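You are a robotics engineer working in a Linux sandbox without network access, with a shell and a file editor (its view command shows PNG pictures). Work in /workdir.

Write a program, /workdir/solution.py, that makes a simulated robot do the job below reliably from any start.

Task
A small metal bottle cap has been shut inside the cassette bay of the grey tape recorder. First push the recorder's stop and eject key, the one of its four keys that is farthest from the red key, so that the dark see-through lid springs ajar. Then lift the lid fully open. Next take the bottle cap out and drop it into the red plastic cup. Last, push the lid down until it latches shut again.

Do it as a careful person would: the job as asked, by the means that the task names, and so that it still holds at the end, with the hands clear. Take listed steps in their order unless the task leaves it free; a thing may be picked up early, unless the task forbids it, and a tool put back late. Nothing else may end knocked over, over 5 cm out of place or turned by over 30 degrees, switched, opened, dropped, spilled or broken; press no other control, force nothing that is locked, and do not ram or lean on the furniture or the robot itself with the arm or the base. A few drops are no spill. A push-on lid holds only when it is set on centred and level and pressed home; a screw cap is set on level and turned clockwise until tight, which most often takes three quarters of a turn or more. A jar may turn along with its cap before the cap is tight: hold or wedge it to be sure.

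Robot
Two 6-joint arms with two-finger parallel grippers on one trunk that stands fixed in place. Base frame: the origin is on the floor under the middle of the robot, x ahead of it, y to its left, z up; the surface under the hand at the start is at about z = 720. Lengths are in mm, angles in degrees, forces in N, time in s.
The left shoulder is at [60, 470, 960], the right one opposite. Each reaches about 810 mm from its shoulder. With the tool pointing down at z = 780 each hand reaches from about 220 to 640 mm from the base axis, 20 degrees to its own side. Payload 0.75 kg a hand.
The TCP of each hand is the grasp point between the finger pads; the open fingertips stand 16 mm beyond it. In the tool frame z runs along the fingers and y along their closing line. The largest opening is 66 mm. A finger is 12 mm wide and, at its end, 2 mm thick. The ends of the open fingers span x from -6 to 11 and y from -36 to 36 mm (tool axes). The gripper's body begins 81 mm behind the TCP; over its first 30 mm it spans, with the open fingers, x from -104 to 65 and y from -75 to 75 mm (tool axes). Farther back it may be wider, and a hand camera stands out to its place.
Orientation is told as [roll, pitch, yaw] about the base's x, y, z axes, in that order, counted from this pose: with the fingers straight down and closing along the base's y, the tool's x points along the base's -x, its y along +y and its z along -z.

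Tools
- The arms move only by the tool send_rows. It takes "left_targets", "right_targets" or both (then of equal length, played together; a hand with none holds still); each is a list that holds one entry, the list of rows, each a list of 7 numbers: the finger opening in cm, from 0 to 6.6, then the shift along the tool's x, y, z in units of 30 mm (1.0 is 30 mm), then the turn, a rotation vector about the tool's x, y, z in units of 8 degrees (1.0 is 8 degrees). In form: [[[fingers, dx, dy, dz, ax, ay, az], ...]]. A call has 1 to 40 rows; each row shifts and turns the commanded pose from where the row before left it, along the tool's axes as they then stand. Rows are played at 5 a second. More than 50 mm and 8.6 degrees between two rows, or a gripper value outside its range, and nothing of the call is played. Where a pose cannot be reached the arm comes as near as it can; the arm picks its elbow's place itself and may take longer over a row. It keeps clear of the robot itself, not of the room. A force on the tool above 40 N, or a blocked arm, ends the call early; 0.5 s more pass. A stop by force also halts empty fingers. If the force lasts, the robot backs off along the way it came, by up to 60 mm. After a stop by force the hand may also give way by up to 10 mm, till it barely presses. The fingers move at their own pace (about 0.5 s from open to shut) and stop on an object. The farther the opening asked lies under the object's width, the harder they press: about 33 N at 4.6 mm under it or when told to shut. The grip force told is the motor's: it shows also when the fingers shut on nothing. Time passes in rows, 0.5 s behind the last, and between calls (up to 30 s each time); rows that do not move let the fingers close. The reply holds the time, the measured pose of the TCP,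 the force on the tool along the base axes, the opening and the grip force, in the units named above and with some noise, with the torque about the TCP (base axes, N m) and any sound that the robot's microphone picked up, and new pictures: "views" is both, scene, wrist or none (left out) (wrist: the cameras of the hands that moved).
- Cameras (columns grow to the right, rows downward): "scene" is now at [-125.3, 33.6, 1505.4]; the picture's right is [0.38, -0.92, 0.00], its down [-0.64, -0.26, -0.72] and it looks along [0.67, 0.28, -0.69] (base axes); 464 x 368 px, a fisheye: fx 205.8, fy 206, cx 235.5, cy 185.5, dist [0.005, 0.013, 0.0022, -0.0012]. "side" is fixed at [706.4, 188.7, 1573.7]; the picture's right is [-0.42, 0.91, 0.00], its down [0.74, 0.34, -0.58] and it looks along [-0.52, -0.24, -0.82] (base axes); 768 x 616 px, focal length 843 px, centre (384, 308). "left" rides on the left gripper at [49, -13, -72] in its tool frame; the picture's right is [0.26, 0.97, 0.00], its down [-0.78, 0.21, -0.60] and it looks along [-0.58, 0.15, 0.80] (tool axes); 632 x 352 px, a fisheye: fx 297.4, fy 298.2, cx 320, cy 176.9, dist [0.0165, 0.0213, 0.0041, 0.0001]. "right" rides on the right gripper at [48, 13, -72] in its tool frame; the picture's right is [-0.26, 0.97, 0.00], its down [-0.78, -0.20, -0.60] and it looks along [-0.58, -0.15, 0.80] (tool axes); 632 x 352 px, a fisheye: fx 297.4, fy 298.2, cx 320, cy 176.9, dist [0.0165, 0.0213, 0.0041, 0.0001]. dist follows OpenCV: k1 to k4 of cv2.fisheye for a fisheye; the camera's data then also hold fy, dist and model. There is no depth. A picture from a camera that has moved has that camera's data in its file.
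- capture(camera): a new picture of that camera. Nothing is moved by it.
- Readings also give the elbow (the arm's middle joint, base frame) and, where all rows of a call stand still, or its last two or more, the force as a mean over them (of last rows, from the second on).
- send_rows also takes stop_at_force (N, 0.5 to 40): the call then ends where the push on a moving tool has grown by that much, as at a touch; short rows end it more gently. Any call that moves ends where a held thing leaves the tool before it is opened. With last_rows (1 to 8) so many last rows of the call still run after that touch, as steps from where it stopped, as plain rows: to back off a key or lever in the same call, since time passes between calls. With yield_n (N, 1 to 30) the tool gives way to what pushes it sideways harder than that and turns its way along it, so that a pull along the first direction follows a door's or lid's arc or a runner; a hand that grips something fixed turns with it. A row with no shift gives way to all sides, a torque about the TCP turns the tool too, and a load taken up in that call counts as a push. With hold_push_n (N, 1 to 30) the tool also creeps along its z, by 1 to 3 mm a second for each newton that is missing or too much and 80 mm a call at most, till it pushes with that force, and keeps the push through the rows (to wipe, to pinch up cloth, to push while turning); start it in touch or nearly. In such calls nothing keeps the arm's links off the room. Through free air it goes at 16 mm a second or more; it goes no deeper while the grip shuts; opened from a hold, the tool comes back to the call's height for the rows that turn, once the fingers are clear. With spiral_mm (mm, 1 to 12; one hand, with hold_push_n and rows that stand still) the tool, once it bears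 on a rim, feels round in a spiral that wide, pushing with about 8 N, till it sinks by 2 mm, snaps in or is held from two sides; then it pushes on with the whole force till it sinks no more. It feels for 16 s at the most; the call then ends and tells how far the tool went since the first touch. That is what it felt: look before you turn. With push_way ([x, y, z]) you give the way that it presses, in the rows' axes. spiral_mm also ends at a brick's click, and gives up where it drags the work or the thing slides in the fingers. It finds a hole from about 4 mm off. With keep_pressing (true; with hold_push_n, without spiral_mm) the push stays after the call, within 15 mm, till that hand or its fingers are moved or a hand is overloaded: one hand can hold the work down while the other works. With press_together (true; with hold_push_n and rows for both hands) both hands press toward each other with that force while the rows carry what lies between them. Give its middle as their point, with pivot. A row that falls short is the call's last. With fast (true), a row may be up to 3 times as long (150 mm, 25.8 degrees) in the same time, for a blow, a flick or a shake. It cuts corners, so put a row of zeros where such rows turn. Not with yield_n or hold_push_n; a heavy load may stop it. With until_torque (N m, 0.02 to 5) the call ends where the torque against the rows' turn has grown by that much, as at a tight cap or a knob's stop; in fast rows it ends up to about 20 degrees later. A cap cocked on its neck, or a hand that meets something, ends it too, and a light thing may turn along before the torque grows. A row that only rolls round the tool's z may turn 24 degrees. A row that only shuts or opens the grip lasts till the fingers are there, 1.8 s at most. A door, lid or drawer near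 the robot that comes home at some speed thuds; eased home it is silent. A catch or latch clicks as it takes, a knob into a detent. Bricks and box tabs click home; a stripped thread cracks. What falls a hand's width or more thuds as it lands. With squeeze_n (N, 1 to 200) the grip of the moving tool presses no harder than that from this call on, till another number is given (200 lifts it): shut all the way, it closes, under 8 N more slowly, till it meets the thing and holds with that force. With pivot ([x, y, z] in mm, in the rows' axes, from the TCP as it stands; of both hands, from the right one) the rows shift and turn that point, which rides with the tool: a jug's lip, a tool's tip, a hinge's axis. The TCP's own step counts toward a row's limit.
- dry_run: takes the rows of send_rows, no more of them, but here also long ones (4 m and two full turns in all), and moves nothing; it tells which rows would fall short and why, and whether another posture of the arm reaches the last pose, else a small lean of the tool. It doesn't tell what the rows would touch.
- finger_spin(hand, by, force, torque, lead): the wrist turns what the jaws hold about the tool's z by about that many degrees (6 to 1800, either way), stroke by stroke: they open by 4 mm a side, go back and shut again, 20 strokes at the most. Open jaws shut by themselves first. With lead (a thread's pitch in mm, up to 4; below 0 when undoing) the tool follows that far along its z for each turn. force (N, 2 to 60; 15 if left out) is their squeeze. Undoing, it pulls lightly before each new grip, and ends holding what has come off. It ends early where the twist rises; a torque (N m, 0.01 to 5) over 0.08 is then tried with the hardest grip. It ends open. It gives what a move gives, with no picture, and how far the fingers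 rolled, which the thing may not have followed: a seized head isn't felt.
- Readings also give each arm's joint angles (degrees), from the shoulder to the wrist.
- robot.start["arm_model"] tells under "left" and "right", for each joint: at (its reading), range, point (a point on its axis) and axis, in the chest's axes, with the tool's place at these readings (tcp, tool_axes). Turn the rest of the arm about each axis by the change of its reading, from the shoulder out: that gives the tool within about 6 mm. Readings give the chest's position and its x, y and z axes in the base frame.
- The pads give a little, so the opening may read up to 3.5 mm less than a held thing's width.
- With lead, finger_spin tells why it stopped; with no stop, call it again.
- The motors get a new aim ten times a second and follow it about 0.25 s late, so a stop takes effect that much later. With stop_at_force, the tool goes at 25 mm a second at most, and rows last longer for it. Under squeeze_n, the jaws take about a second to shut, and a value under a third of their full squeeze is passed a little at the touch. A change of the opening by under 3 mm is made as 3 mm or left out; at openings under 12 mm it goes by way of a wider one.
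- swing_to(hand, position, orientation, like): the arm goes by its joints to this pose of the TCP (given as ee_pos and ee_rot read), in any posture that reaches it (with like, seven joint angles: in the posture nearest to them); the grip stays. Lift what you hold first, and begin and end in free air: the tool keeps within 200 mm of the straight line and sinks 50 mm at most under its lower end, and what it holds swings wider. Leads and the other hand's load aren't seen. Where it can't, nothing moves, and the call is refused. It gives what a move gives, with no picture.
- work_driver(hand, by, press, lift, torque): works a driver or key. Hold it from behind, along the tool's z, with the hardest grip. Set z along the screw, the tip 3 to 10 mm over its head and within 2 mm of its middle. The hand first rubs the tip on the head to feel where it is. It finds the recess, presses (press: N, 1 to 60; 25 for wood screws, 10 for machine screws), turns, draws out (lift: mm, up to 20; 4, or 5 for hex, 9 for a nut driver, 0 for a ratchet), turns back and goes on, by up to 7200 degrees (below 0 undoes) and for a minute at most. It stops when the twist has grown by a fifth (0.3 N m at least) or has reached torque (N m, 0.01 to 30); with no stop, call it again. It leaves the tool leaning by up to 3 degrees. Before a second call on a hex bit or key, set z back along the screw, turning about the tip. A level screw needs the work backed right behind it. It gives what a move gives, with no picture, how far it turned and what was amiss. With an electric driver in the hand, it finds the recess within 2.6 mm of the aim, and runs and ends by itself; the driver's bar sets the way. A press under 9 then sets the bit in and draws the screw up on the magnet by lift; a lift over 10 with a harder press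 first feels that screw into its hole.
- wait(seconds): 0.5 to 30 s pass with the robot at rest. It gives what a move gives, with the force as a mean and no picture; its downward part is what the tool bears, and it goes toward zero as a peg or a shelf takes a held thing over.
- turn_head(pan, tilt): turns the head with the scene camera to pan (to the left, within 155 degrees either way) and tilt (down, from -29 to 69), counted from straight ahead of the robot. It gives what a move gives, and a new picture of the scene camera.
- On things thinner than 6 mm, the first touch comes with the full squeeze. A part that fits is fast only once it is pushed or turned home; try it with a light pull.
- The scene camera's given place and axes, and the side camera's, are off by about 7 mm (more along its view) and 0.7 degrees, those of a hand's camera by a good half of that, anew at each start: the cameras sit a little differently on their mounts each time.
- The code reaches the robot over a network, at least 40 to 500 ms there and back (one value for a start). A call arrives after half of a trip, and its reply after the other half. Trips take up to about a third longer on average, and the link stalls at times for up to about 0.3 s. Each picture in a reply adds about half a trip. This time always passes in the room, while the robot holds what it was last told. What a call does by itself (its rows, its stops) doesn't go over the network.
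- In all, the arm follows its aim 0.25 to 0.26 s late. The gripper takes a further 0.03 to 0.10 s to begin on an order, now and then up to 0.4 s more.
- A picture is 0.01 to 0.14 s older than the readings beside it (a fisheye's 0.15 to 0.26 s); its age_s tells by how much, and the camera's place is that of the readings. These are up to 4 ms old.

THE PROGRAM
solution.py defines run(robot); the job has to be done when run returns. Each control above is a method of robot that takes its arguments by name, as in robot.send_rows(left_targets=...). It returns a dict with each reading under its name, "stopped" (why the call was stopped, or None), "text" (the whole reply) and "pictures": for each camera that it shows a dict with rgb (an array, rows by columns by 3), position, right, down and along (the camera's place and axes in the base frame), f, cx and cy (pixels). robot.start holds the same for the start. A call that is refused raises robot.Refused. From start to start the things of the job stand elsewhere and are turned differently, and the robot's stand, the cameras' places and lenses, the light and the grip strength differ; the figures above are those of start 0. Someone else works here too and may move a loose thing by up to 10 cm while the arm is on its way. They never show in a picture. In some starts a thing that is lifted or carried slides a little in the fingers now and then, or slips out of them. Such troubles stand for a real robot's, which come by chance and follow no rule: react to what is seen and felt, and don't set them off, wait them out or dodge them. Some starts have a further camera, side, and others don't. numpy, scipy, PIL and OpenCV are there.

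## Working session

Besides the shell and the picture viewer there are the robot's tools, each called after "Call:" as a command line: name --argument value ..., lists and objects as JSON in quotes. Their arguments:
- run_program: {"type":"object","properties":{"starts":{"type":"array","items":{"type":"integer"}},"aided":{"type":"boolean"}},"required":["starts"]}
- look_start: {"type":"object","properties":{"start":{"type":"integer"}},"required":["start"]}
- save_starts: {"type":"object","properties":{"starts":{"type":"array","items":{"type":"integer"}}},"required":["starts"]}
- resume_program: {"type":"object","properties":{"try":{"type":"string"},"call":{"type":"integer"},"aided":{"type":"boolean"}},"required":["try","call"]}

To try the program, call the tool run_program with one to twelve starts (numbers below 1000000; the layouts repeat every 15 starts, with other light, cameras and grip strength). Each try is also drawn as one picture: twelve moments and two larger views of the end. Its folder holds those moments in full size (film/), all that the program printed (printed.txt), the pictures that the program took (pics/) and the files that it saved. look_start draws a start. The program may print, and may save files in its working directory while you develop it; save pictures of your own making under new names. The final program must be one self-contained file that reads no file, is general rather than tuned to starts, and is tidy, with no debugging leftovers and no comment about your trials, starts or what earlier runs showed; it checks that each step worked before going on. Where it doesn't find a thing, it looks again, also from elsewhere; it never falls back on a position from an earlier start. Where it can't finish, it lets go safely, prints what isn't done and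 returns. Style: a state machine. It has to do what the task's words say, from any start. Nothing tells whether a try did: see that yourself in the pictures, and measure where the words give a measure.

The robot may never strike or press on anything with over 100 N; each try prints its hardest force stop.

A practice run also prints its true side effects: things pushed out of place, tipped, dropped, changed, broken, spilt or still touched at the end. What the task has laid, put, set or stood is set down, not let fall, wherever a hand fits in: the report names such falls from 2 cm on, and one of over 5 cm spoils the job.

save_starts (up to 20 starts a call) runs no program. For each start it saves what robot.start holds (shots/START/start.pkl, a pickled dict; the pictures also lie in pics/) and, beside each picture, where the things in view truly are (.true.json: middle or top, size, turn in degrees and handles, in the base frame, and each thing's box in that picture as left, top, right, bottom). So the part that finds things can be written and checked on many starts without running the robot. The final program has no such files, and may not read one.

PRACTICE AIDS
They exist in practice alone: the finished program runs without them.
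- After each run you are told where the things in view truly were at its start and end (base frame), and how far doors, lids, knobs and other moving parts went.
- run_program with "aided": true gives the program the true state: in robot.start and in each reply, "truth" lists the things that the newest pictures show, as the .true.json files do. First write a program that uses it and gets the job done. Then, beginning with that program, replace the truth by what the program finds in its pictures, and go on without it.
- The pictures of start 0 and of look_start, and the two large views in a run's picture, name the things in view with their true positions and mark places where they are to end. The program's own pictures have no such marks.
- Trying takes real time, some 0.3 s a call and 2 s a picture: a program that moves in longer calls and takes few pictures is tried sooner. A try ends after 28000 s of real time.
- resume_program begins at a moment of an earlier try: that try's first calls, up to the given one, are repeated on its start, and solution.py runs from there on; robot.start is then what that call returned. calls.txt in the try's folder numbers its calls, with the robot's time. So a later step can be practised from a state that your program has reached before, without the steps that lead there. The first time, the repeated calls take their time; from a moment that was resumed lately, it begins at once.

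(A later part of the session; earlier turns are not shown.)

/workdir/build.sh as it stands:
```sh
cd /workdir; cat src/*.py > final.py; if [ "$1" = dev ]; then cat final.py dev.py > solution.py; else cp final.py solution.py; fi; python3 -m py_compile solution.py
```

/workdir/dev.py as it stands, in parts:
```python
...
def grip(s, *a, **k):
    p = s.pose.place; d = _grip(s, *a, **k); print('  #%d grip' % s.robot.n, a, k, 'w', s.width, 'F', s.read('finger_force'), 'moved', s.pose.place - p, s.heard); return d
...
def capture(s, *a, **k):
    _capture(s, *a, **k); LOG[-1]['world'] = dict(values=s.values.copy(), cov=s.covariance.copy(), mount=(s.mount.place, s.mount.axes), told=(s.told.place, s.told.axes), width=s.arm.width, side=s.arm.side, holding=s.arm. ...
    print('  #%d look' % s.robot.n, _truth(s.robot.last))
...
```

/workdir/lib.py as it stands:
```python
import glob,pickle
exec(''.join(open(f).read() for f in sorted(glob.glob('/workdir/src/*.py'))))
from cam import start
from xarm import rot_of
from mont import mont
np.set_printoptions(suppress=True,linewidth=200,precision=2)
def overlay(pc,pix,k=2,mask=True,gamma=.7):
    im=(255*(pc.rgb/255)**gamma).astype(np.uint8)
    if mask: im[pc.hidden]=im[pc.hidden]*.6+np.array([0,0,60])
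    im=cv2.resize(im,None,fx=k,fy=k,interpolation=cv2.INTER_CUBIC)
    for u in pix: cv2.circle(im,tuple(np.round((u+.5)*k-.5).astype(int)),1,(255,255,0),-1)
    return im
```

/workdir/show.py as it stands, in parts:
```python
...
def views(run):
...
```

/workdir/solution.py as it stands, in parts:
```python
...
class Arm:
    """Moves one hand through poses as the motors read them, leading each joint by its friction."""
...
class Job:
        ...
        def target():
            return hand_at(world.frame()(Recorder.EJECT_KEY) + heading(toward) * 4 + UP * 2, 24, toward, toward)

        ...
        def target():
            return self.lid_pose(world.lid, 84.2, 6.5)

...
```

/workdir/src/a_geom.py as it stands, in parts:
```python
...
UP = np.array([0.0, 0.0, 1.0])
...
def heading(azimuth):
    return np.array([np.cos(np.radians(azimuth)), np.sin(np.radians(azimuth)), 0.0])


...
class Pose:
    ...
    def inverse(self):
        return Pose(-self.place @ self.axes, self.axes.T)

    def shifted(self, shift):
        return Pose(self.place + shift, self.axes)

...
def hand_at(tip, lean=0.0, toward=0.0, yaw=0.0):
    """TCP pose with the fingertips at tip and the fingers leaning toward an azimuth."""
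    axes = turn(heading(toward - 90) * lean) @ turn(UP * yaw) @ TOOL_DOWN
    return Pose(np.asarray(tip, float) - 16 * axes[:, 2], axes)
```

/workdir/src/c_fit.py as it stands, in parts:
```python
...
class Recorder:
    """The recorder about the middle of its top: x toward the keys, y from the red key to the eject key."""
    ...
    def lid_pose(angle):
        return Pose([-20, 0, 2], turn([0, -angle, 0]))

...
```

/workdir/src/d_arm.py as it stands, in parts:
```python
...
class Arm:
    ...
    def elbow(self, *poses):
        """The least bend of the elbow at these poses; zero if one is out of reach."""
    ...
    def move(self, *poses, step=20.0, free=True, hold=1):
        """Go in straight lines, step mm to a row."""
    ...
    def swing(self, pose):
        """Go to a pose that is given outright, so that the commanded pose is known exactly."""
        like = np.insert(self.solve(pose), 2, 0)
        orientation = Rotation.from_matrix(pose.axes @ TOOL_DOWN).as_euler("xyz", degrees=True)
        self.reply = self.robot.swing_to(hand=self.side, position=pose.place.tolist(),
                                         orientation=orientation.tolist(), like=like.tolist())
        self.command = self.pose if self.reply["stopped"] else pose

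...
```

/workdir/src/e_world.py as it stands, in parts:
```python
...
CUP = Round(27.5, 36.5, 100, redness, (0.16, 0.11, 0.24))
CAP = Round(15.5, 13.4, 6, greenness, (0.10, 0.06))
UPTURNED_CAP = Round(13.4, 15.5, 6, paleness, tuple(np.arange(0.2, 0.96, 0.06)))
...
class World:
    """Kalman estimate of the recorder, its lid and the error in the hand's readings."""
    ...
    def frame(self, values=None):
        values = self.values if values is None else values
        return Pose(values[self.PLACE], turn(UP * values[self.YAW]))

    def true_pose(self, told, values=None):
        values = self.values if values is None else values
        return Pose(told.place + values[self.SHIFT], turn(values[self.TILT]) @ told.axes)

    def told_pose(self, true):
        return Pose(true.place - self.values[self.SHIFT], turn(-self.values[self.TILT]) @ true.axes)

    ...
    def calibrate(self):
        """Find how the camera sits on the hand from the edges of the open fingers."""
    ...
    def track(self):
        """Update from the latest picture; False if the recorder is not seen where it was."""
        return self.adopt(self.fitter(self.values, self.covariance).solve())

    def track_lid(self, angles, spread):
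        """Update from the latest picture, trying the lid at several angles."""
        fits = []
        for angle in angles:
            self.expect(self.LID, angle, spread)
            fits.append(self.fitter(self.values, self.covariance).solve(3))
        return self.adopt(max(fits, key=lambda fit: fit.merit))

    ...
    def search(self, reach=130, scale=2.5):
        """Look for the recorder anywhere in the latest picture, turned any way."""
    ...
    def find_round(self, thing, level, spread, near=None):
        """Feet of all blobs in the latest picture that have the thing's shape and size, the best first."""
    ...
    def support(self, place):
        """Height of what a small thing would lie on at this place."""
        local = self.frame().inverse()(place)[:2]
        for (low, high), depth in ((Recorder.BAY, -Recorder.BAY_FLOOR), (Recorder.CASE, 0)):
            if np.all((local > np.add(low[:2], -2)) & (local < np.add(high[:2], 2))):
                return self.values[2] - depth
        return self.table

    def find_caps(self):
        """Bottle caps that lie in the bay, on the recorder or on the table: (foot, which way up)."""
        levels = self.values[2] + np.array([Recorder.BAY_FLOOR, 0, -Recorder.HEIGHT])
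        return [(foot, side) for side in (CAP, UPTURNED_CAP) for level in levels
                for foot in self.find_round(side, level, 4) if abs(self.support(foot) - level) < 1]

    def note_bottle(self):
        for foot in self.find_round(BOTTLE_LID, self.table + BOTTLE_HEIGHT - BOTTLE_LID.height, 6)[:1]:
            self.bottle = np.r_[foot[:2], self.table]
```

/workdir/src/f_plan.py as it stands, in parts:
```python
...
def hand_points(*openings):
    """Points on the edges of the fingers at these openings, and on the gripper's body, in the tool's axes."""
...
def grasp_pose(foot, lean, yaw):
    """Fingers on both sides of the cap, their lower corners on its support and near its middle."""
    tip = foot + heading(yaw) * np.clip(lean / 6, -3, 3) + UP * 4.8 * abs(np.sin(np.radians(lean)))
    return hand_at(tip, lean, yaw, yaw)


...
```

```bash
cd /workdir && cat > src/g_job.py <<'E'


# ---------------------------------------------------------------- the job

class Retry(Exception):
    """A step did not go as it should; the hand backs off and the scene is looked at anew."""


class Job:
    """The state machine: each state is a method that returns the next one."""
    RECORDER_SURVEYS = [(380, -130), (330, 0), (380, -300), (480, -130), (260, -200), (400, -450)]
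    CUP_SURVEYS = [(360, -90), (440, -40), (300, 40), (400, 80), (300, -250), (480, -250)]
    ANY_LID = [0, 12, 30, 50, 70, 85, 99]
    LATCHED, FULLY_OPEN = 4.5, 97.0
    TAB_OPENING, CAP_OPENING = 62.0, 42.0
    VISITS = 8

    def __init__(self, robot):
        self.robot, self.arm = robot, Arm(robot, "right")
        self.world = World(robot, self.arm)
        self.cap = self.cap_side = self.lost_at = None
        self.cap_in_cup = False
        self.failed_grasps = []

    # ---- moves and looks that the states share

    def hand(self):
        return self.world.true_pose(self.arm.pose)

    def check_move(self, done):
        if self.lost_at is not None and self.arm.opening == 0 and not self.cap_in_cup:
            self.lost_at = self.hand().place
            if not self.arm.holding:
                raise Retry("the cap has left the fingers")
        if not done:
            raise Retry("a move was stopped")

    def go(self, *poses, **options):
        self.check_move(self.arm.move(*map(self.world.told_pose, poses), **options))

    def travel(self, pose):
        self.check_move(self.arm.travel(self.world.told_pose(pose)))

    def watch(self, lid_angles=None):
        self.world.capture()
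        if not (self.world.track_lid(lid_angles, 4) if lid_angles else self.world.track()):
            raise Retry("the recorder is not where it was")

    def approach(self, target, distances):
        """Come toward a target in stages, correcting the aim from a picture at each."""
        for distance in distances:
            self.go(target(distance), step=np.clip(distance / 5, 3, 20), hold=2)
            self.watch()

    def press(self, pose, depths):
        """Press straight down, a little harder each time, until something clicks."""
        for depth in depths:
            self.go(pose.shifted(UP * -depth), step=3, free=False)
            if "click" in self.arm.heard:
                return

    def easy_lean(self, leans, poses):
        """The first lean at which the arm is not stretched in any of the poses, else the one that stretches it least."""
        elbows = [min(self.arm.elbow(*map(self.world.told_pose, poses(lean))), Arm.EASY_ELBOW) for lean in leans]
        if max(elbows) == 0:
            raise OutOfReach
        return leans[int(np.argmax(elbows))]

    def look_down(self, place, height):
        """Take a picture from straight above a place, through the gap between the open fingers."""
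        toward = self.arm.toward(place)

        def pose(lean):
            hand = hand_at([0, 0, 0], lean, toward, toward - 165)
            return hand.shifted([*place[:2], self.world.table + height] - (hand * self.world.mount).place)

        self.arm.opening = 66
        self.travel(pose(self.easy_lean(range(25, 61, 5), lambda lean: [pose(lean)])))
        self.world.capture()
        self.world.track()

    def at_lid(self, angle, radius, above, lean):
        point = Recorder.lid_pose(angle)([radius, 0, above])
        return self.world.frame() * hand_at(point, max(lean, 10 + 0.45 * angle))

    def next_step(self):
        world = self.world
        if self.cap_in_cup:
            return self.close_lid if world.lid > self.LATCHED else self.finish
        if world.cup is None:
            return self.find_cup
        if self.arm.holding:
            return self.drop_cap
        if self.lost_at is not None or world.lid > self.FULLY_OPEN:
            return self.find_cap
        return self.open_lid if world.lid > self.LATCHED else self.press_key

    # ---- states

    def prepare(self):
        Arm(self.robot, "left").move(hand_at([330, 330, 1090]))
        for place in self.RECORDER_SURVEYS:
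            self.arm.swing(hand_at([*place, 1000]))
            self.arm.grip(66)
            if self.world.calibrate():
                break
        return self.find_recorder

    def find_recorder(self):
        world = self.world
        for place in self.RECORDER_SURVEYS:
            self.travel(hand_at([*place, 1000]))
            world.capture()
            if world.search():
                self.go(world.frame() * hand_at([-70, -10, 190]), hold=2)
                self.watch(self.ANY_LID)
                return self.next_step()
        raise Retry("the recorder is not to be seen")

    def find_cup(self):
        world = self.world
        for place in self.CUP_SURVEYS:
            tip = np.array([*place, world.table + 370])
            toward = self.arm.toward(tip)
            self.travel(hand_at(tip, 35, toward, toward + 160))
            world.capture()
            world.track()
            world.note_bottle()
            for foot in world.find_round(CUP, world.table, 15)[:1]:
                world.cup = np.r_[foot[:2], world.table]
                return self.next_step()
        raise Retry("the cup is not to be seen")

    def press_key(self):
        world = self.world
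        self.travel(world.frame() * hand_at([-40, 10, 150], 10, 30, 15))
        self.watch()
        toward = self.arm.toward(world.frame()(Recorder.EJECT_KEY)) + 10

        def pose(distance, lean):
            tip = world.frame()(Recorder.EJECT_KEY) + UP * (2 + distance)
            return hand_at(tip + heading(toward) * (4 - 0.5 * max(distance - 15, 0)), lean, toward, toward)

        lean = self.easy_lean(range(24, 49, 4), lambda lean: [pose(-10, lean), pose(15, lean)])
        self.approach(lambda distance: pose(distance, lean), [75])
        self.arm.grip(0)
        self.approach(lambda distance: pose(distance, lean), [40, 15])
        self.press(pose(0, lean), (5, 9, 13, 17))
        self.go(pose(15, lean), pose(75, lean), step=10)
        self.arm.opening = self.TAB_OPENING
        self.go(world.frame() * hand_at([-10, 0, 130], 10), hold=2)
        self.watch([0, 12])
        return self.next_step()

    def open_lid(self):
        world = self.world
        lean = self.easy_lean(range(10, 46, 5), lambda lean: [self.at_lid(12, 84, above, lean) for above in (6, 60)])

        def at_tab(distance, angle=None):
            return self.at_lid(world.lid if angle is None else angle, 84.2, 6.5 + distance, lean)

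        self.arm.opening = self.TAB_OPENING
        self.travel(at_tab(55).shifted(UP * 50 - heading(0) * 20))
        self.approach(at_tab, [55, 28, 12])
        self.go(at_tab(0), step=3)
        self.arm.grip(0, squeeze=8)
        try:
            if not 35 < self.arm.width < 45:
                raise Retry("the fingers missed the lid's tab")
            self.go(*[at_tab(0, angle) for angle in np.linspace(world.lid, 103, 22)[1:]], step=8, free=False)
        finally:
            self.arm.grip(self.TAB_OPENING)
        self.go(at_tab(25, 100), at_tab(25, 100).shifted(UP * 55), step=10)
        self.travel(world.frame() * hand_at([20, -25, 130], 15, 100, 110))
        self.watch(self.ANY_LID)
        return self.next_step()

    def find_cap(self):
        world = self.world
        self.arm.opening = 66
        self.travel(world.frame() * hand_at([20, -25, 130], 15, 100, 110))
        self.watch()
        for self.cap, self.cap_side in world.find_caps()[:1]:
            return self.take_cap
        for place in (self.lost_at, world.cup, world.frame().place, world.frame()([100, 200, 0])):
            if place is not None:
                self.look_down(place, 380)
                for self.cap, self.cap_side in world.find_caps()[:1]:
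                    return self.take_cap
        raise Retry("the cap is not to be seen")

    def take_cap(self):
        world = self.world
        merit, plan = plan_grasp(world, self.cap, self.CAP_OPENING, self.failed_grasps)
        self.failed_grasps.append(plan)

        def pose(height):
            return grasp_pose(self.cap, *plan).shifted(UP * height - heading(self.arm.toward(self.cap)))

        self.arm.opening = self.CAP_OPENING
        self.travel(pose(world.table + 170 - self.cap[2]))
        for height in (45, 26, 13, 6):
            self.go(pose(height), step=np.clip(height / 4, 3, 20), hold=2, free=height > 10)
            world.capture()
            world.track()
            caps = world.find_round(self.cap_side, world.support(self.cap), 3, near=self.cap)
            if caps:
                self.cap = caps[0]
            elif 6 < height < 40:
                raise Retry("the cap is not where it was")
        for depth in (1.5, 4, 6.5):
            self.go(pose(-depth), step=3, free=False, hold=2)
            if self.hand().place[2] - pose(-depth).place[2] > 2:
                break
        self.arm.grip(0, squeeze=6)
        if not self.arm.holding:
            raise Retry("the fingers missed the cap")
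        self.lost_at = self.cap
        self.go(pose(20), step=5, free=False, hold=0)
        self.go(pose(world.table + 165 - self.cap[2]), step=15)
        return self.next_step()

    def drop_cap(self):
        world = self.world
        plan = plan_release(world, 15)

        def pose(height):
            return hand_at(world.cup + UP * (CUP.height + height), *plan)

        self.travel(pose(70))
        for height in (35, 15):
            world.capture()
            cups = world.find_round(CUP, world.table, 6, near=world.cup)
            if not cups:
                world.cup = None
                raise Retry("the cup is not where it was")
            world.cup = np.r_[cups[0][:2], world.table]
            self.go(pose(height), step=8, hold=2)
        self.arm.grip(44)
        self.lost_at = world.cup
        self.go(pose(70), step=10)
        return self.check_cup

    def check_cup(self):
        world = self.world
        self.rise(250)
        self.look_down(world.cup, 350)
        print("in cup", world.find_round(CAP, world.table + 3, 8), world.find_round(UPTURNED_CAP, world.table + 3, 8), world.find_round(CUP, world.table, 8))
        self.cap_in_cup = True
        return self.next_step()

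    def close_lid(self):
        world = self.world
        self.arm.opening = 66
        self.travel(world.frame() * hand_at([-70, -10, 190]))
        self.watch(self.ANY_LID)
        lean = self.easy_lean(range(10, 46, 5), lambda lean: [self.at_lid(0, 68, above, lean) for above in (0, 60)])
        self.arm.opening = 0
        self.go(self.at_lid(world.lid, 68, 30, lean).shifted(UP * 70))
        self.approach(lambda above: self.at_lid(world.lid, 68, above, lean), [30])
        arc = np.linspace(world.lid, 12, 20)
        self.go(*[self.at_lid(angle, 68, 4, lean) for angle in arc], step=8, free=False)
        self.press(self.at_lid(0, 68, 4, lean), (0, 5, 10, 15, 20, 26))
        self.go(self.at_lid(0, 68, 60, lean), step=10)
        self.arm.opening = 66
        self.go(world.frame() * hand_at([-10, 0, 130], 10), hold=3)
        self.watch([0, 12, 30])
        return self.next_step()

    def rise(self, height):
        """Lift the hand to a height above the table, drawing it in as far as its reach asks."""
        hand = self.hand()
        lift, inward = UP * max(self.world.table + height - hand.place[2], 20), -heading(self.arm.toward(hand.place))
        pull = self.easy_lean(range(0, 150, 10), lambda pull: [hand.shifted(lift + inward * pull)])
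        self.arm.move(self.world.told_pose(hand.shifted(lift + inward * pull)), step=12, free=False)

    def back_off(self):
        if not self.arm.holding:
            self.arm.grip(max(self.arm.opening, 30))
        self.rise(230)
        self.arm.swing(self.arm.pose)
        if self.arm.holding:
            return self.next_step()
        self.arm.opening = 66
        return self.find_recorder

    def finish(self):
        self.rise(260)
        print("The cap is in the cup and the lid is latched.")
        return None

    def run(self):
        state, visits = self.prepare, Counter()
        while state:
            visits[state] += 1
            if visits[state] > self.VISITS:
                print("giving up")
                return
            try:
                state = state()
            except (Retry, OutOfReach, self.robot.Refused) as trouble:
                print(f"{state.__name__}: {trouble!r}")
                state = self.back_off


def run(robot):
    Job(robot).run()
E
cat >> dev.py <<'E'
_pg = plan_grasp
def plan_grasp(world, foot, *a):
    t = time.time(); r = _pg(world, foot, *a); print('  plan_grasp', world.frame().inverse()(foot), r, '%.1fs' % (time.time() - t)); return r
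_pr = plan_release
def plan_release(world, *a):
    t = time.time(); r = _pr(world, *a); print('  plan_release', world.cup, world.bottle, np.array(r), '%.1fs' % (time.time() - t)); return r
E
cat > t22.py <<'E'
from show import *
import time
for e,W in views('013_start3'):
    if e['n']==47: break
W.values=e['fit']['values']; W.cup=np.array([435,133,720.]); W.bottle=np.array([370,220,720.])
print(len(hand_points(42,30)))
t=time.time(); print(W.find_caps(),time.time()-t)
t=time.time(); print(plan_grasp(W,W.frame()([18,0,-18]),42,[]),time.time()-t)
t=time.time(); print(plan_release(W,15),time.time()-t)
E
python3 t22.py; sh build.sh dev
```

```text
1830
[(array([ 512.95, -132.34,  752.69]), Round(foot_radius=15.5, top_radius=13.4, height=6, colour=<function greenness at 0x7f9e9045de40>, thresholds=(0.1, 0.06))), (array([ 514.37, -134.36,  754.74]), Round(foot_radius=15.5, top_radius=13.4, height=6, colour=<function greenness at 0x7f9e9045de40>, thresholds=(0.1, 0.06)))] 0.14909625053405762
(np.float64(-2.4889177622707175), (30, 130)) 2.845289468765259
(50, np.float64(58.11605851901737), np.float64(18.116058519017372)) 0.14080810546875
```

```bash
cd /workdir && ls -la . src && cat build.sh && wc -l src/*.py dev.py && cat src/0_head.py src/a_geom.py src/b_pic.py
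```

```text
.:
total 771184
drwxr-xr-x  9 agent agent      4096 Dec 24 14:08 .
drwxr-xr-x 22 root  root       4096 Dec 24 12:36 ..
drwxr-xr-x  2 agent agent      4096 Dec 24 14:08 __pycache__
-rw-r--r--  1 agent agent       165 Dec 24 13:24 build.sh
-rw-r--r--  1 agent agent      1887 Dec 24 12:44 cam.py
-rw-r--r--  1 agent agent      2200 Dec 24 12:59 clear.py
-rw-r--r--  1 agent agent      3052 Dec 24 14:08 dev.py
-rw-r--r--  1 agent agent      1077 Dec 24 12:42 e1.py
-rw-r--r--  1 agent agent      1538 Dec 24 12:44 e2.py
-rw-r--r--  1 agent agent      1800 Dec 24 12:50 e3.py
-rw-r--r--  1 agent agent       883 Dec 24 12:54 e4.py
-rw-r--r--  1 agent agent      1046 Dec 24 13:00 e5.py
-rw-r--r--  1 agent agent      1875 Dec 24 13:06 e6.py
-rw-r--r--  1 agent agent      3087 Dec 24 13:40 exp1.py
-rw-r--r--  1 agent agent     53541 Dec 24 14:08 final.py
-rw-r--r--  1 agent agent      5794 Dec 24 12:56 fit.py
-rw-r--r--  1 agent agent      1237 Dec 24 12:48 kin.py
-rw-r--r--  1 agent agent       555 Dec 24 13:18 lib.py
-rw-r--r--  1 agent agent       797 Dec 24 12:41 mont.py
drwxr-xr-x  2 agent agent      4096 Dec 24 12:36 pics
drwxr-xr-x 25 agent agent      4096 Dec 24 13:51 runs
drwxr-xr-x 22 agent agent      4096 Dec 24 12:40 shots
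-rw-r--r--  1 agent agent      1325 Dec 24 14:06 show.py
-rw-r--r--  1 agent agent     56593 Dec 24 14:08 solution.py
drwxr-xr-x  2 agent agent      4096 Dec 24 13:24 src
drwxr-xr-x  3 agent agent      4096 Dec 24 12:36 start0
-rw-r--r--  1 agent agent       924 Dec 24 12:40 summ.py
-rw-r--r--  1 agent agent       909 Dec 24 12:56 t1.py
-rw-r--r--  1 agent agent       874 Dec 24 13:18 t10.py
-rw-r--r--  1 agent agent       724 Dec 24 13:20 t11.py
-rw-r--r--  1 agent agent       874 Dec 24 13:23 t12.py
-rw-r--r--  1 agent agent       820 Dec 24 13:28 t13.py
-rw-r--r--  1 agent agent       805 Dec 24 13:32 t14.py
-rw-r--r--  1 agent agent       449 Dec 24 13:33 t15.py
-rw-r--r--  1 agent agent       364 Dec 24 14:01 t16.py
-rw-r--r--  1 agent agent       540 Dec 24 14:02 t17.py
-rw-r--r--  1 agent agent      1086 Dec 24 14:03 t18.py
-rw-r--r--  1 agent agent       417 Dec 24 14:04 t19.py
-rw-r--r--  1 agent agent      1617 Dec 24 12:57 t2.py
-rw-r--r--  1 agent agent       726 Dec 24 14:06 t20.py
-rw-r--r--  1 agent agent      1136 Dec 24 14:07 t21.py
-rw-r--r--  1 agent agent       397 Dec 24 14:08 t22.py
-rw-r--r--  1 agent agent       788 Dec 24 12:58 t3.py
-rw-r--r--  1 agent agent       413 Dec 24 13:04 t4.py
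-rw-r--r--  1 agent agent       845 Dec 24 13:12 t5.py
-rw-r--r--  1 agent agent       524 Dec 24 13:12 t6.py
-rw-r--r--  1 agent agent       469 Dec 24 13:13 t7.py
-rw-r--r--  1 agent agent      3703 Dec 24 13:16 t8.py
-rw-r--r--  1 agent agent      1662 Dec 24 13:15 t9.py
drwxr-xr-x  2 agent agent      4096 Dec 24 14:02 v
-rw-r--r--  1 agent agent 301323391 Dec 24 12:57 views.pkl
-rw-r--r--  1 agent agent 488026150 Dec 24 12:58 views2.pkl
-rw-r--r--  1 agent agent      4397 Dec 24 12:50 xarm.py
-rw-r--r--  1 agent agent      2321 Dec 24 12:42 xlib.py

src:
total 84
drwxr-xr-x 2 agent agent  4096 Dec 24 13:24 .
drwxr-xr-x 9 agent agent  4096 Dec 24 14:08 ..
-rw-r--r-- 1 agent agent    84 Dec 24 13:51 0_head.py
-rw-r--r-- 1 agent agent  2111 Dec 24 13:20 a_geom.py
-rw-r--r-- 1 agent agent  5035 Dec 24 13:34 b_pic.py
-rw-r--r-- 1 agent agent  9111 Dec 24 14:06 c_fit.py
-rw-r--r-- 1 agent agent  6993 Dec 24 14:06 d_arm.py
-rw-r--r-- 1 agent agent 12946 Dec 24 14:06 e_world.py
-rw-r--r-- 1 agent agent  4775 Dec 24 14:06 f_plan.py
-rw-r--r-- 1 agent agent 12486 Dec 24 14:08 g_job.py
cd /workdir; cat src/*.py > final.py; if [ "$1" = dev ]; then cat final.py dev.py > solution.py; else cp final.py solution.py; fi; python3 -m py_compile solution.py
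    4 src/0_head.py
   62 src/a_geom.py
   97 src/b_pic.py
  181 src/c_fit.py
  152 src/d_arm.py
  265 src/e_world.py
   91 src/f_plan.py
  307 src/g_job.py
   60 dev.py
 1219 total
import itertools
from collections import Counter
from dataclasses import dataclass

import cv2
import numpy as np
from scipy.optimize import least_squares
from scipy.spatial.transform import Rotation

UP = np.array([0.0, 0.0, 1.0])
TOOL_DOWN = np.diag([-1.0, 1.0, -1.0])


# ---------------------------------------------------------------- geometry

def turn(vector):
    """Rotation matrix of a rotation vector in degrees."""
    return Rotation.from_rotvec(vector, degrees=True).as_matrix()


def turn_vector(matrix):
    return Rotation.from_matrix(matrix).as_rotvec(degrees=True)


def heading(azimuth):
    return np.array([np.cos(np.radians(azimuth)), np.sin(np.radians(azimuth)), 0.0])


def azimuth_of(vector):
    return np.degrees(np.arctan2(vector[1], vector[0]))


def unit(vectors):
    return vectors / np.maximum(np.linalg.norm(vectors, axis=-1, keepdims=True), 1e-9)


class Pose:
    """A place and three axes; pose(points) maps its own coordinates outward."""

    def __init__(self, place=(0, 0, 0), axes=np.eye(3)):
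        self.place, self.axes = np.array(place, float), np.array(axes, float)

    def __call__(self, points):
        return np.asarray(points, float) @ self.axes.T + self.place

    def __mul__(self, other):
        return Pose(self(other.place), self.axes @ other.axes)

    def inverse(self):
        return Pose(-self.place @ self.axes, self.axes.T)

    def shifted(self, shift):
        return Pose(self.place + shift, self.axes)

    def way_to(self, other, step, turn_step):
        """Evenly spaced poses up to and including the other one."""
        shift, swing = other.place - self.place, turn_vector(self.axes.T @ other.axes)
        count = int(np.ceil(max(np.linalg.norm(shift) / step, np.linalg.norm(swing) / turn_step, 1e-6)))
        return [Pose(self.place + shift * k / count, self.axes @ turn(swing * k / count))
                for k in range(1, count + 1)]


def hand_at(tip, lean=0.0, toward=0.0, yaw=0.0):
    """TCP pose with the fingertips at tip and the fingers leaning toward an azimuth."""
    axes = turn(heading(toward - 90) * lean) @ turn(UP * yaw) @ TOOL_DOWN
    return Pose(np.asarray(tip, float) - 16 * axes[:, 2], axes)


# ---------------------------------------------------------------- pictures

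class Picture:
    """A camera picture with its lens model and its edge maps."""
    DIRECTIONS = 12
    MARGIN = 64
    LENS_FIELD = 1.16

    def __init__(self, data):
        self.rgb = np.asarray(data["rgb"], np.uint8)
        axes = np.array([data["right"], data["down"], data["along"]], float).T
        self.pose = Pose(data["position"], Rotation.from_matrix(axes).as_matrix())
        self.focal = np.array([data["f"], data.get("fy", data["f"])], float)
        self.centre = np.array([data["cx"], data["cy"]], float)
        self.dist = np.array(data["dist"], float) if data.get("model") == "fisheye" else None
        grid = np.stack(np.meshgrid(*map(np.arange, self.rgb.shape[1::-1])), -1)
        self.hidden = np.linalg.norm((grid - self.centre) / self.focal, axis=-1) > self.LENS_FIELD
        self.hidden &= self.dist is not None
        logs = np.log(self.rgb.astype(np.float32) + 25)
        red, green, blue = logs.transpose(2, 0, 1)
        planes = np.dstack([logs.mean(2), 1.5 * (red - blue), 1.5 * green - 0.75 * (red + blue)])
        planes = cv2.GaussianBlur(planes, (0, 0), 0.9)
        self.slopes = [cv2.Sobel(planes, cv2.CV_32F, 1 - k, k) / 8 for k in (0, 1)]
        self.maps = {}

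    def bend(self, angle):
        square = angle * angle
        k = self.dist
        return 1 + square * (k[0] + square * (k[1] + square * (k[2] + square * k[3])))

    def pixels(self, points):
        """Pixels of points given in the camera's own axes."""
        radius = np.maximum(np.hypot(points[..., 0], points[..., 1]), 1e-9)
        angle = np.arctan2(radius, points[..., 2])
        spread = np.tan(np.minimum(angle, 1.5)) if self.dist is None else angle * self.bend(angle)
        return points[..., :2] * (spread / radius)[..., None] * self.focal + self.centre

    def rays(self, pixels):
        """Unit rays of pixels, in the camera's own axes."""
        flat = (np.asarray(pixels, float) - self.centre) / self.focal
        spread = np.linalg.norm(flat, axis=-1, keepdims=True)
        angle = np.arctan(spread)
        if self.dist is not None:
            for _ in range(10):
                angle = spread / self.bend(angle)
        return np.concatenate([unit(flat) * np.sin(angle), np.cos(angle)], -1)

    def shows(self, pixels):
        height, width = self.hidden.shape
        column, row = np.moveaxis(np.round(pixels).astype(int), -1, 0)
        inside = (column > 2) & (column < width - 3) & (row > 2) & (row < height - 3)
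        return inside & ~self.hidden[row.clip(0, height - 1), column.clip(0, width - 1)]

    @staticmethod
    def sample(image, pixels):
        pixels = pixels.astype(np.float32)
        return cv2.remap(image, pixels[..., 0], pixels[..., 1], cv2.INTER_LINEAR)

    @staticmethod
    def edge_strength(slope_x, slope_y, normal_x, normal_y):
        across = np.linalg.norm(slope_x * normal_x + slope_y * normal_y, axis=-1)
        along = np.linalg.norm(slope_x * normal_y - slope_y * normal_x, axis=-1)
        return np.maximum(across - 1.5 * along, 0)

    def edge_map(self, index):
        """Padded map of how much more each place looks like an edge of one direction than its surroundings."""
        if index not in self.maps:
            angle = np.pi * index / self.DIRECTIONS
            edge = self.edge_strength(*self.slopes, np.float32(np.cos(angle)), np.float32(np.sin(angle)))
            edge = cv2.GaussianBlur(edge / (edge + 0.03), (0, 0), 1.3)
            edge = (edge - cv2.blur(edge, (21, 21))) * ~self.hidden
            self.maps[index] = np.pad(edge, self.MARGIN)
        return self.maps[index]

    def shift_scores(self, pixels, normals, reach):
        """Summed edge evidence for every whole-pixel shift of the given edge points."""
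        total = np.zeros((2 * reach + 1,) * 2, np.float32)
        bins = np.round(np.arctan2(normals[:, 1], normals[:, 0]) / np.pi * self.DIRECTIONS).astype(int)
        corners = np.round(pixels).astype(int) + self.MARGIN - reach
        for (column, row), index in zip(corners, bins % self.DIRECTIONS):
            window = self.edge_map(index)[max(row, 0):row + len(total), max(column, 0):column + len(total)]
            if window.shape == total.shape:
                total += window
        return total

    def nearest_edges(self, pixels, normals, spread):
        """Offset along each normal to the likeliest edge, and the weight of that edge."""
        offsets = np.arange(-2.5 * spread - 1, 2.5 * spread + 1.01, 0.25)
        probes = pixels[:, None] + normals[:, None] * offsets[:, None]
        edge = self.edge_strength(*(self.sample(slope, probes) for slope in self.slopes),
                                  normals[:, None, :1], normals[:, None, 1:])
        peak = (edge >= np.roll(edge, 1, 1)) & (edge > np.roll(edge, -1, 1))
        peak[:, [0, -1]] = False
        weight = peak * edge / (edge + 0.03) * np.exp(-0.5 * (offsets / spread) ** 2)
        return offsets[weight.argmax(1)], weight.max(1)
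```

```bash
cd /workdir && cat src/c_fit.py src/d_arm.py
```

```text
# ---------------------------------------------------------------- edge fitting

@dataclass
class Fit:
    values: np.ndarray
    covariance: np.ndarray
    seen: int = 0
    quality: float = 0.0
    merit: float = -np.inf


class EdgeFitter:
    """Fits the values of a model to the edges in a picture, given a Gaussian prior.

    The model maps values to edge points and their directions, in the camera's axes;
    its second function tells which of those points the camera can see.
    """

    def __init__(self, picture, edges, visible, guess, covariance):
        self.picture, self.edges, self.visible = picture, edges, visible
        self.guess, self.covariance = np.array(guess, float), covariance
        self.stiffness = np.linalg.inv(covariance)

    def pixels(self, values):
        return self.picture.pixels(self.edges(values)[0])

    def outline(self, values, clip=True):
        points, directions = self.edges(values)
        pixels = self.picture.pixels(points)
        tangents = unit(self.picture.pixels(points + 0.5 * directions) - pixels)
        used = self.visible(values) & (self.picture.shows(pixels) if clip else points[:, 2] > 0)
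        return used, pixels[used], tangents[used] @ [[0, 1], [-1, 0]]

    def motion(self, values, used):
        """How the used pixels move with each value."""
        base = self.pixels(values)[used]
        return np.stack([(self.pixels(values + step)[used] - base) / 0.01
                         for step in 0.01 * np.eye(len(values))], -1)

    def candidates(self, count, draws=60):
        """Best values among draws from the prior, each slid over the picture as a whole."""
        used, pixels, normals = self.outline(self.guess)
        if used.sum() < 12:
            return []
        slide = self.motion(self.guess, used).mean(0)
        scatter = slide @ self.covariance @ slide.T
        gain = self.covariance @ slide.T @ np.linalg.inv(scatter)
        reach = int(np.clip(3.5 * np.sqrt(scatter.diagonal().max()), 5, 50))
        shifts = np.stack(np.meshgrid(*[np.arange(-reach, reach + 1)] * 2), -1)
        unlikely = np.einsum("...i,ij,...j", shifts, np.linalg.inv(scatter), shifts)
        steps = np.random.default_rng(0).multivariate_normal(0 * self.guess, self.covariance, draws)
        steps[0] = 0
        found = []
        for step in steps - steps @ slide.T @ gain.T:
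            used, pixels, normals = self.outline(self.guess + step, clip=False)
            scores = self.picture.shift_scores(pixels[::2], normals[::2], reach) - 0.1 * unlikely
            best = np.unravel_index(scores.argmax(), scores.shape)
            found.append((scores[best], self.guess + step + gain @ shifts[best]))
        return [values for _, values in sorted(found, key=lambda item: -item[0])[:count]]

    def refine(self, values):
        values = np.array(values)
        for spread in (4, 3, 3, 2, 2, 1.5, 1.5, 1.2, 1.2):
            used, pixels, normals = self.outline(values)
            if used.sum() < 12:
                return Fit(self.guess, self.covariance)
            offsets, weights = self.picture.nearest_edges(pixels, normals, spread)
            slope = np.einsum("ij,ijk->ik", normals, self.motion(values, used))
            weighted = slope.T * weights * 0.3 / spread ** 2
            covariance = np.linalg.inv(weighted @ slope + self.stiffness)
            values += covariance @ (weighted @ offsets + self.stiffness @ (self.guess - values))
        strain = (values - self.guess) @ self.stiffness @ (values - self.guess)
        return Fit(values, covariance, used.sum(), weights.mean(), (weights - 0.2).sum() - 0.4 * strain)

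    def solve(self, count=6):
        fits = [self.refine(values) for values in [self.guess] + self.candidates(count)]
        return max(fits, key=lambda fit: fit.merit)


def line_points(lines, spacing):
    """Points along straight lines, and the direction at each."""
    points, directions = [], []
    for start, end in np.array(lines, float):
        count = max(2, int(np.linalg.norm(end - start) / spacing))
        points.append(start + (end - start) * np.linspace(0, 1, count + 2)[1:-1, None])
        directions.append(np.tile(unit(end - start), (count, 1)))
    return np.vstack(points), np.vstack(directions)


def box_lines(low, high):
    """The edges of a box that are long enough to be seen."""
    corners = np.unique([[(low, high)[k >> axis & 1][axis] for axis in range(3)] for k in range(8)], axis=0)
    return [(a, b) for a, b in itertools.combinations(corners, 2)
            if np.count_nonzero(a - b) == 1 and np.abs(a - b).sum() > 12]


def box_hides(low, high, points, eye):
    way = eye - points + 1e-9
    near, far = (np.add(low, 0.3) - points) / way, (np.subtract(high, 0.3) - points) / way
    enter, leave = np.minimum(near, far).max(1), np.maximum(near, far).min(1)
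    return (enter < leave) & (leave > 0) & (enter < 1)


# ---------------------------------------------------------------- shapes

class Fingers:
    """The fingers in the tool's axes, with the middle of their tips at x = 0."""
    CAMERA_SHIFT = np.array([-4.7, 0.0, 0.0])
    LINES = [((-4.8, -0.4, 15.8), (-20.6, 3.7, -30)), ((-4.8, -0.4, 15.8), (4.8, -0.4, 16)),
             ((4.8, 0.9, 16), (10, 12, -10))]
    PARTS = [[(-5, -0.5, 16), (5, -0.5, 16), (5, 1, 16), (-28, 4, -50), (-21, 20.5, -30), (14, 4, -30), (14, 20.5, -30)],
             [(13, 3, -28), (13, 21, -28), (23, 4, -41), (23, 23, -41), (24, 4, -52), (24, 23, -52),
              (-33, 4, -58), (-33, 23, -58), (-25, 4, -75), (15, 4, -75), (15, 23, -75)]]
    HELD = [(-16, -8, 10), (-16, 8, 10), (0, -17, 14), (0, 17, 14), (18, -9, 20), (18, 9, 20)]
    BODY = [((-25, -76, -99), (15, 76, -73)), ((41, -26, -93), (64, 26, -70)), ((-112, -26, -125), (-62, 26, -88))]

    @staticmethod
    def opened(points, opening, side):
        return (np.asarray(points, float) + [0, opening / 2, 0]) * [1, side, 1]

    @classmethod
    def edges(cls, opening):
        return line_points(np.vstack([cls.opened(cls.LINES, opening, side) for side in (-1, 1)]), 1.5)

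    @classmethod
    def mask(cls, picture, mount, opening, holding):
        """The part of a picture that the fingers and what they hold cover."""
        mask = np.zeros(picture.hidden.shape, np.uint8)
        parts = [cls.opened(part, opening, side) for part in cls.PARTS for side in (-1, 1)]
        for part in parts + [cls.HELD] * holding:
            points = line_points(list(itertools.combinations(part, 2)), 2)[0]
            pixels = picture.pixels(mount.inverse()(points)).astype(np.int32)
            cv2.fillConvexPoly(mask, cv2.convexHull(pixels), 1)
        return cv2.dilate(mask, cv2.getStructuringElement(cv2.MORPH_ELLIPSE, (15, 15))) > 0


class Recorder:
    """The recorder about the middle of its top: x toward the keys, y from the red key to the eject key."""
    HEIGHT = 52.0
    CASE = (-124.5, -74.5, -16.7), (124.5, 74.5, 0)
    KEYS = [((79, y - 11.4, 0), (105.5, y + 11.4, 9)) for y in (-51, -17, 17, 51)]
    DISPLAY = (-58.8, 8, 0), (-42.2, 63.7, 0)
    BAY = (-22, -63.5, 0), (58.5, 63.5, 0)
    PLATE = (0, -70.4, -0.5), (84.5, 70.4, 1.5)
    TAB = (81, -19.6, 1.5), (87.5, 19.6, 14)
    RED_KEY = np.array([92.0, -51.0, 9.0])
    EJECT_KEY = np.array([92.0, 51.0, 9.0])
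    BAY_FLOOR = -18.0
    SOLIDS = [((-124.5, -74.5, -52), (124.5, 74.5, -22)),
              ((58.5, -74.5, -52), (124.5, 74.5, 0)), ((52, -63.5, -52), (60, 63.5, -8)),
              ((-124.5, -74.5, -52), (-22, 74.5, 0)), ((-24, -63.5, -52), (-16, 63.5, -6)),
              ((-24, 63.5, -52), (60, 74.5, 0)), ((-24, -74.5, -52), (60, -63.5, 0)),
              ((12.8, 18.8, -30), (17.2, 23.2, -8)), ((12.8, -23.2, -30), (17.2, -18.8, -8))]

    def __init__(self):
        def outline(boxes, spacing):
            return line_points([line for box in boxes for line in box_lines(*box)], spacing)
        self.body = [outline([self.CASE], 5), outline(self.KEYS, 3.5), outline([self.DISPLAY], 4),
                     outline([self.BAY], 4)]
        self.lid = [outline([self.PLATE], 6), outline([self.TAB], 3.5)]
        parts = [len(points) for points, _ in self.body + self.lid]
        self.in_bay = np.repeat([False, False, False, True, False, False], parts)
        self.on_lid = np.repeat([False, False, False, False, True, True], parts)
        self.points, self.directions = (np.vstack(column) for column in zip(*self.body + self.lid))

    @staticmethod
    def lid_pose(angle):
        return Pose([-20, 0, 2], turn([0, -angle, 0]))

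    def edges(self, angle):
        lid, moves = self.lid_pose(angle), self.on_lid[:, None]
        return (np.where(moves, lid(self.points), self.points),
                np.where(moves, self.directions @ lid.axes.T, self.directions))

    def visible(self, angle, eye):
        points, to_lid = self.edges(angle)[0], self.lid_pose(angle).inverse()
        hidden = [box_hides(*box, points, eye) for box in [self.CASE] + self.KEYS]
        hidden += [box_hides(*box, to_lid(points), to_lid(eye)) for box in (self.PLATE, self.TAB)]
        return ~np.any(hidden, 0) & ~(self.in_bay & (angle < 45))


# ---------------------------------------------------------------- the arm

class OutOfReach(Exception):
    pass


class Arm:
    """Moves one hand through poses as the motors read them, leading each joint by its friction."""
    JOINTS = [0, 1, 3, 4, 5, 6]
    EASY_ELBOW = 52.0

    def __init__(self, robot, side):
        self.robot, self.side, self.reply = robot, side, robot.start
        model, chest = robot.start["arm_model"][side], np.array(robot.start["chest position"])
        self.zero = np.array(model["at"])[self.JOINTS]
        self.limits = np.array(model["range"])[self.JOINTS] + [4, -4]
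        self.limits[2, 0] += 12
        self.pivots = np.array(model["point"])[self.JOINTS] + chest
        self.joint_axes = unit(np.array(model["axis"])[self.JOINTS])
        self.tool = Pose(model["tcp"] + chest, Rotation.from_matrix(np.transpose(model["tool_axes"])).as_matrix())
        self.shoulder = self.pivots[1]
        self.span = np.linalg.norm(np.diff(self.pivots[[1, 2, 4]], axis=0), axis=1).sum()
        self.command, self.opening = self.pose, 66.0
        self.sense, self.bias = np.zeros(6), np.zeros(6)
        self.heard = ""

    def read(self, name):
        return self.reply[f"{self.side}_{name}"]

    @property
    def pose(self):
        axes = Rotation.from_euler("xyz", self.read("ee_rot"), degrees=True).as_matrix() @ TOOL_DOWN
        return Pose(self.read("ee_pos"), axes)

    @property
    def width(self):
        return self.read("gripper_width")

    @property
    def holding(self):
        return self.opening == 0 and self.width > 15

    @property
    def angles(self):
        angles = np.array(self.read("joint angles"))[self.JOINTS]
        return self.solve(self.pose, angles, within_limits=False)

    def forward(self, angles):
        """Tool pose and Jacobian (per degree) at the given joint angles."""
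        link, pivots, axes = Pose(), [], []
        for pivot, axis, swing in zip(self.pivots, self.joint_axes, turn(self.joint_axes * (angles - self.zero)[:, None])):
            pivots.append(link(pivot))
            axes.append(link.axes @ axis)
            link = link * Pose(pivot - swing @ pivot, swing)
        tool = link * self.tool
        return tool, np.vstack([np.radians(np.cross(axes, tool.place - pivots)).T, np.transpose(axes)])

    def solve(self, pose, angles=None, within_limits=True):
        if angles is None:
            waist = azimuth_of(pose([0, 0, -200]) - self.shoulder)
            spin = (waist - azimuth_of(pose.axes[:, 1]) + 270) % 360 - 180
            angles = [waist, 35, 70, 0, 70, spin]
        angles = np.array(angles, float)
        for _ in range(40):
            tool, jacobian = self.forward(angles)
            miss = np.r_[pose.place - tool.place, turn_vector(pose.axes @ tool.axes.T)]
            if np.abs(miss).max() < 0.02:
                break
            step = np.linalg.solve(jacobian.T @ jacobian + 1e-3 * np.eye(6), jacobian.T @ miss)
            angles += step * min(1, 12 / np.abs(step).max())
        outside = np.any((angles < self.limits[:, 0]) | (angles > self.limits[:, 1]))
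        if within_limits and (outside or np.abs(miss).max() > 0.5):
            raise OutOfReach
        return angles

    def toward(self, place):
        return azimuth_of(place - self.shoulder)

    def elbow(self, *poses):
        """The least bend of the elbow at these poses; zero if one is out of reach."""
        if any(np.linalg.norm(pose([0, 0, -200]) - self.shoulder) > self.span for pose in poses):
            return 0
        try:
            return min(self.solve(pose)[2] for pose in poses)
        except OutOfReach:
            return 0

    def lead(self, angles):
        """How far each joint must be told to go beyond its aim, against sag and friction."""
        stretch = np.linalg.norm((self.forward(angles)[0]([0, 0, -200]) - self.shoulder)[:2])
        sag = np.array([0, -stretch / 315, -0.2, 0.1, 0, 0])
        friction = np.array([0.15, stretch / 415, 0.38, 0.15, 0.28, 0.2])
        return sag + self.bias + self.sense * friction

    def send(self, poses, hold=0, **options):
        rows = []
        for pose in poses:
            for part in self.command.way_to(pose, 45, 8):
                step = self.command.inverse() * part
                rows.append([*step.place / 30, *turn_vector(step.axes) / 8])
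                self.command = part
        rows = [[self.opening / 10] + [float(value) for value in row] for row in rows + [[0] * 6] * hold]
        self.heard = ""
        for first in range(0, len(rows), 40):
            self.reply = self.robot.send_rows(**{f"{self.side}_targets": [rows[first:first + 40]]}, **options)
            self.heard += str(self.reply.get("heard") or "")
            if self.reply["stopped"] or any("out of reach" in key for key in self.reply):
                self.command = self.forward(self.angles + self.lead(self.angles))[0]
                return False
        return True

    def follow(self, path, free=True, hold=1):
        """Go through joint angles; in free air, learn from where the arm comes to rest."""
        last, poses = self.angles, []
        for angles in path:
            moved = np.abs(angles - last) > 0.08
            self.sense = np.where(moved, np.sign(angles - last), self.sense)
            last = np.where(moved, angles, last)
            poses.append(self.forward(angles + self.lead(angles))[0])
        done = self.send(poses, hold)
        if done and free:
            self.bias = np.clip(self.bias + 0.6 * (path[-1] - self.angles), -0.6, 0.6)
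        return done

    def move(self, *poses, step=20.0, free=True, hold=1):
        """Go in straight lines, step mm to a row."""
        last, path = self.pose, [self.angles]
        for pose in poses:
            for part in last.way_to(pose, step, min(6.0, step / 2)):
                path.append(self.solve(part, path[-1]))
            last = pose
        return self.follow(path[1:], free, hold)

    def travel(self, pose):
        """Go by the joints, for long ways and turns well above the table."""
        start, end = self.angles, self.solve(pose)
        count = max(np.abs(end - start).max() / 6, np.linalg.norm(pose.place - self.pose.place) / 25, 2)
        return self.follow(np.linspace(start, end, int(count) + 1)[1:], hold=2)

    def swing(self, pose):
        """Go to a pose that is given outright, so that the commanded pose is known exactly."""
        like = np.insert(self.solve(pose), 2, 0)
        orientation = Rotation.from_matrix(pose.axes @ TOOL_DOWN).as_euler("xyz", degrees=True)
        self.reply = self.robot.swing_to(hand=self.side, position=pose.place.tolist(),
                                         orientation=orientation.tolist(), like=like.tolist())
        self.command = self.pose if self.reply["stopped"] else pose

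    def grip(self, opening, squeeze=None):
        self.opening = opening
        self.send([], hold=7 if squeeze else 4, **({"squeeze_n": squeeze} if squeeze else {}))
```

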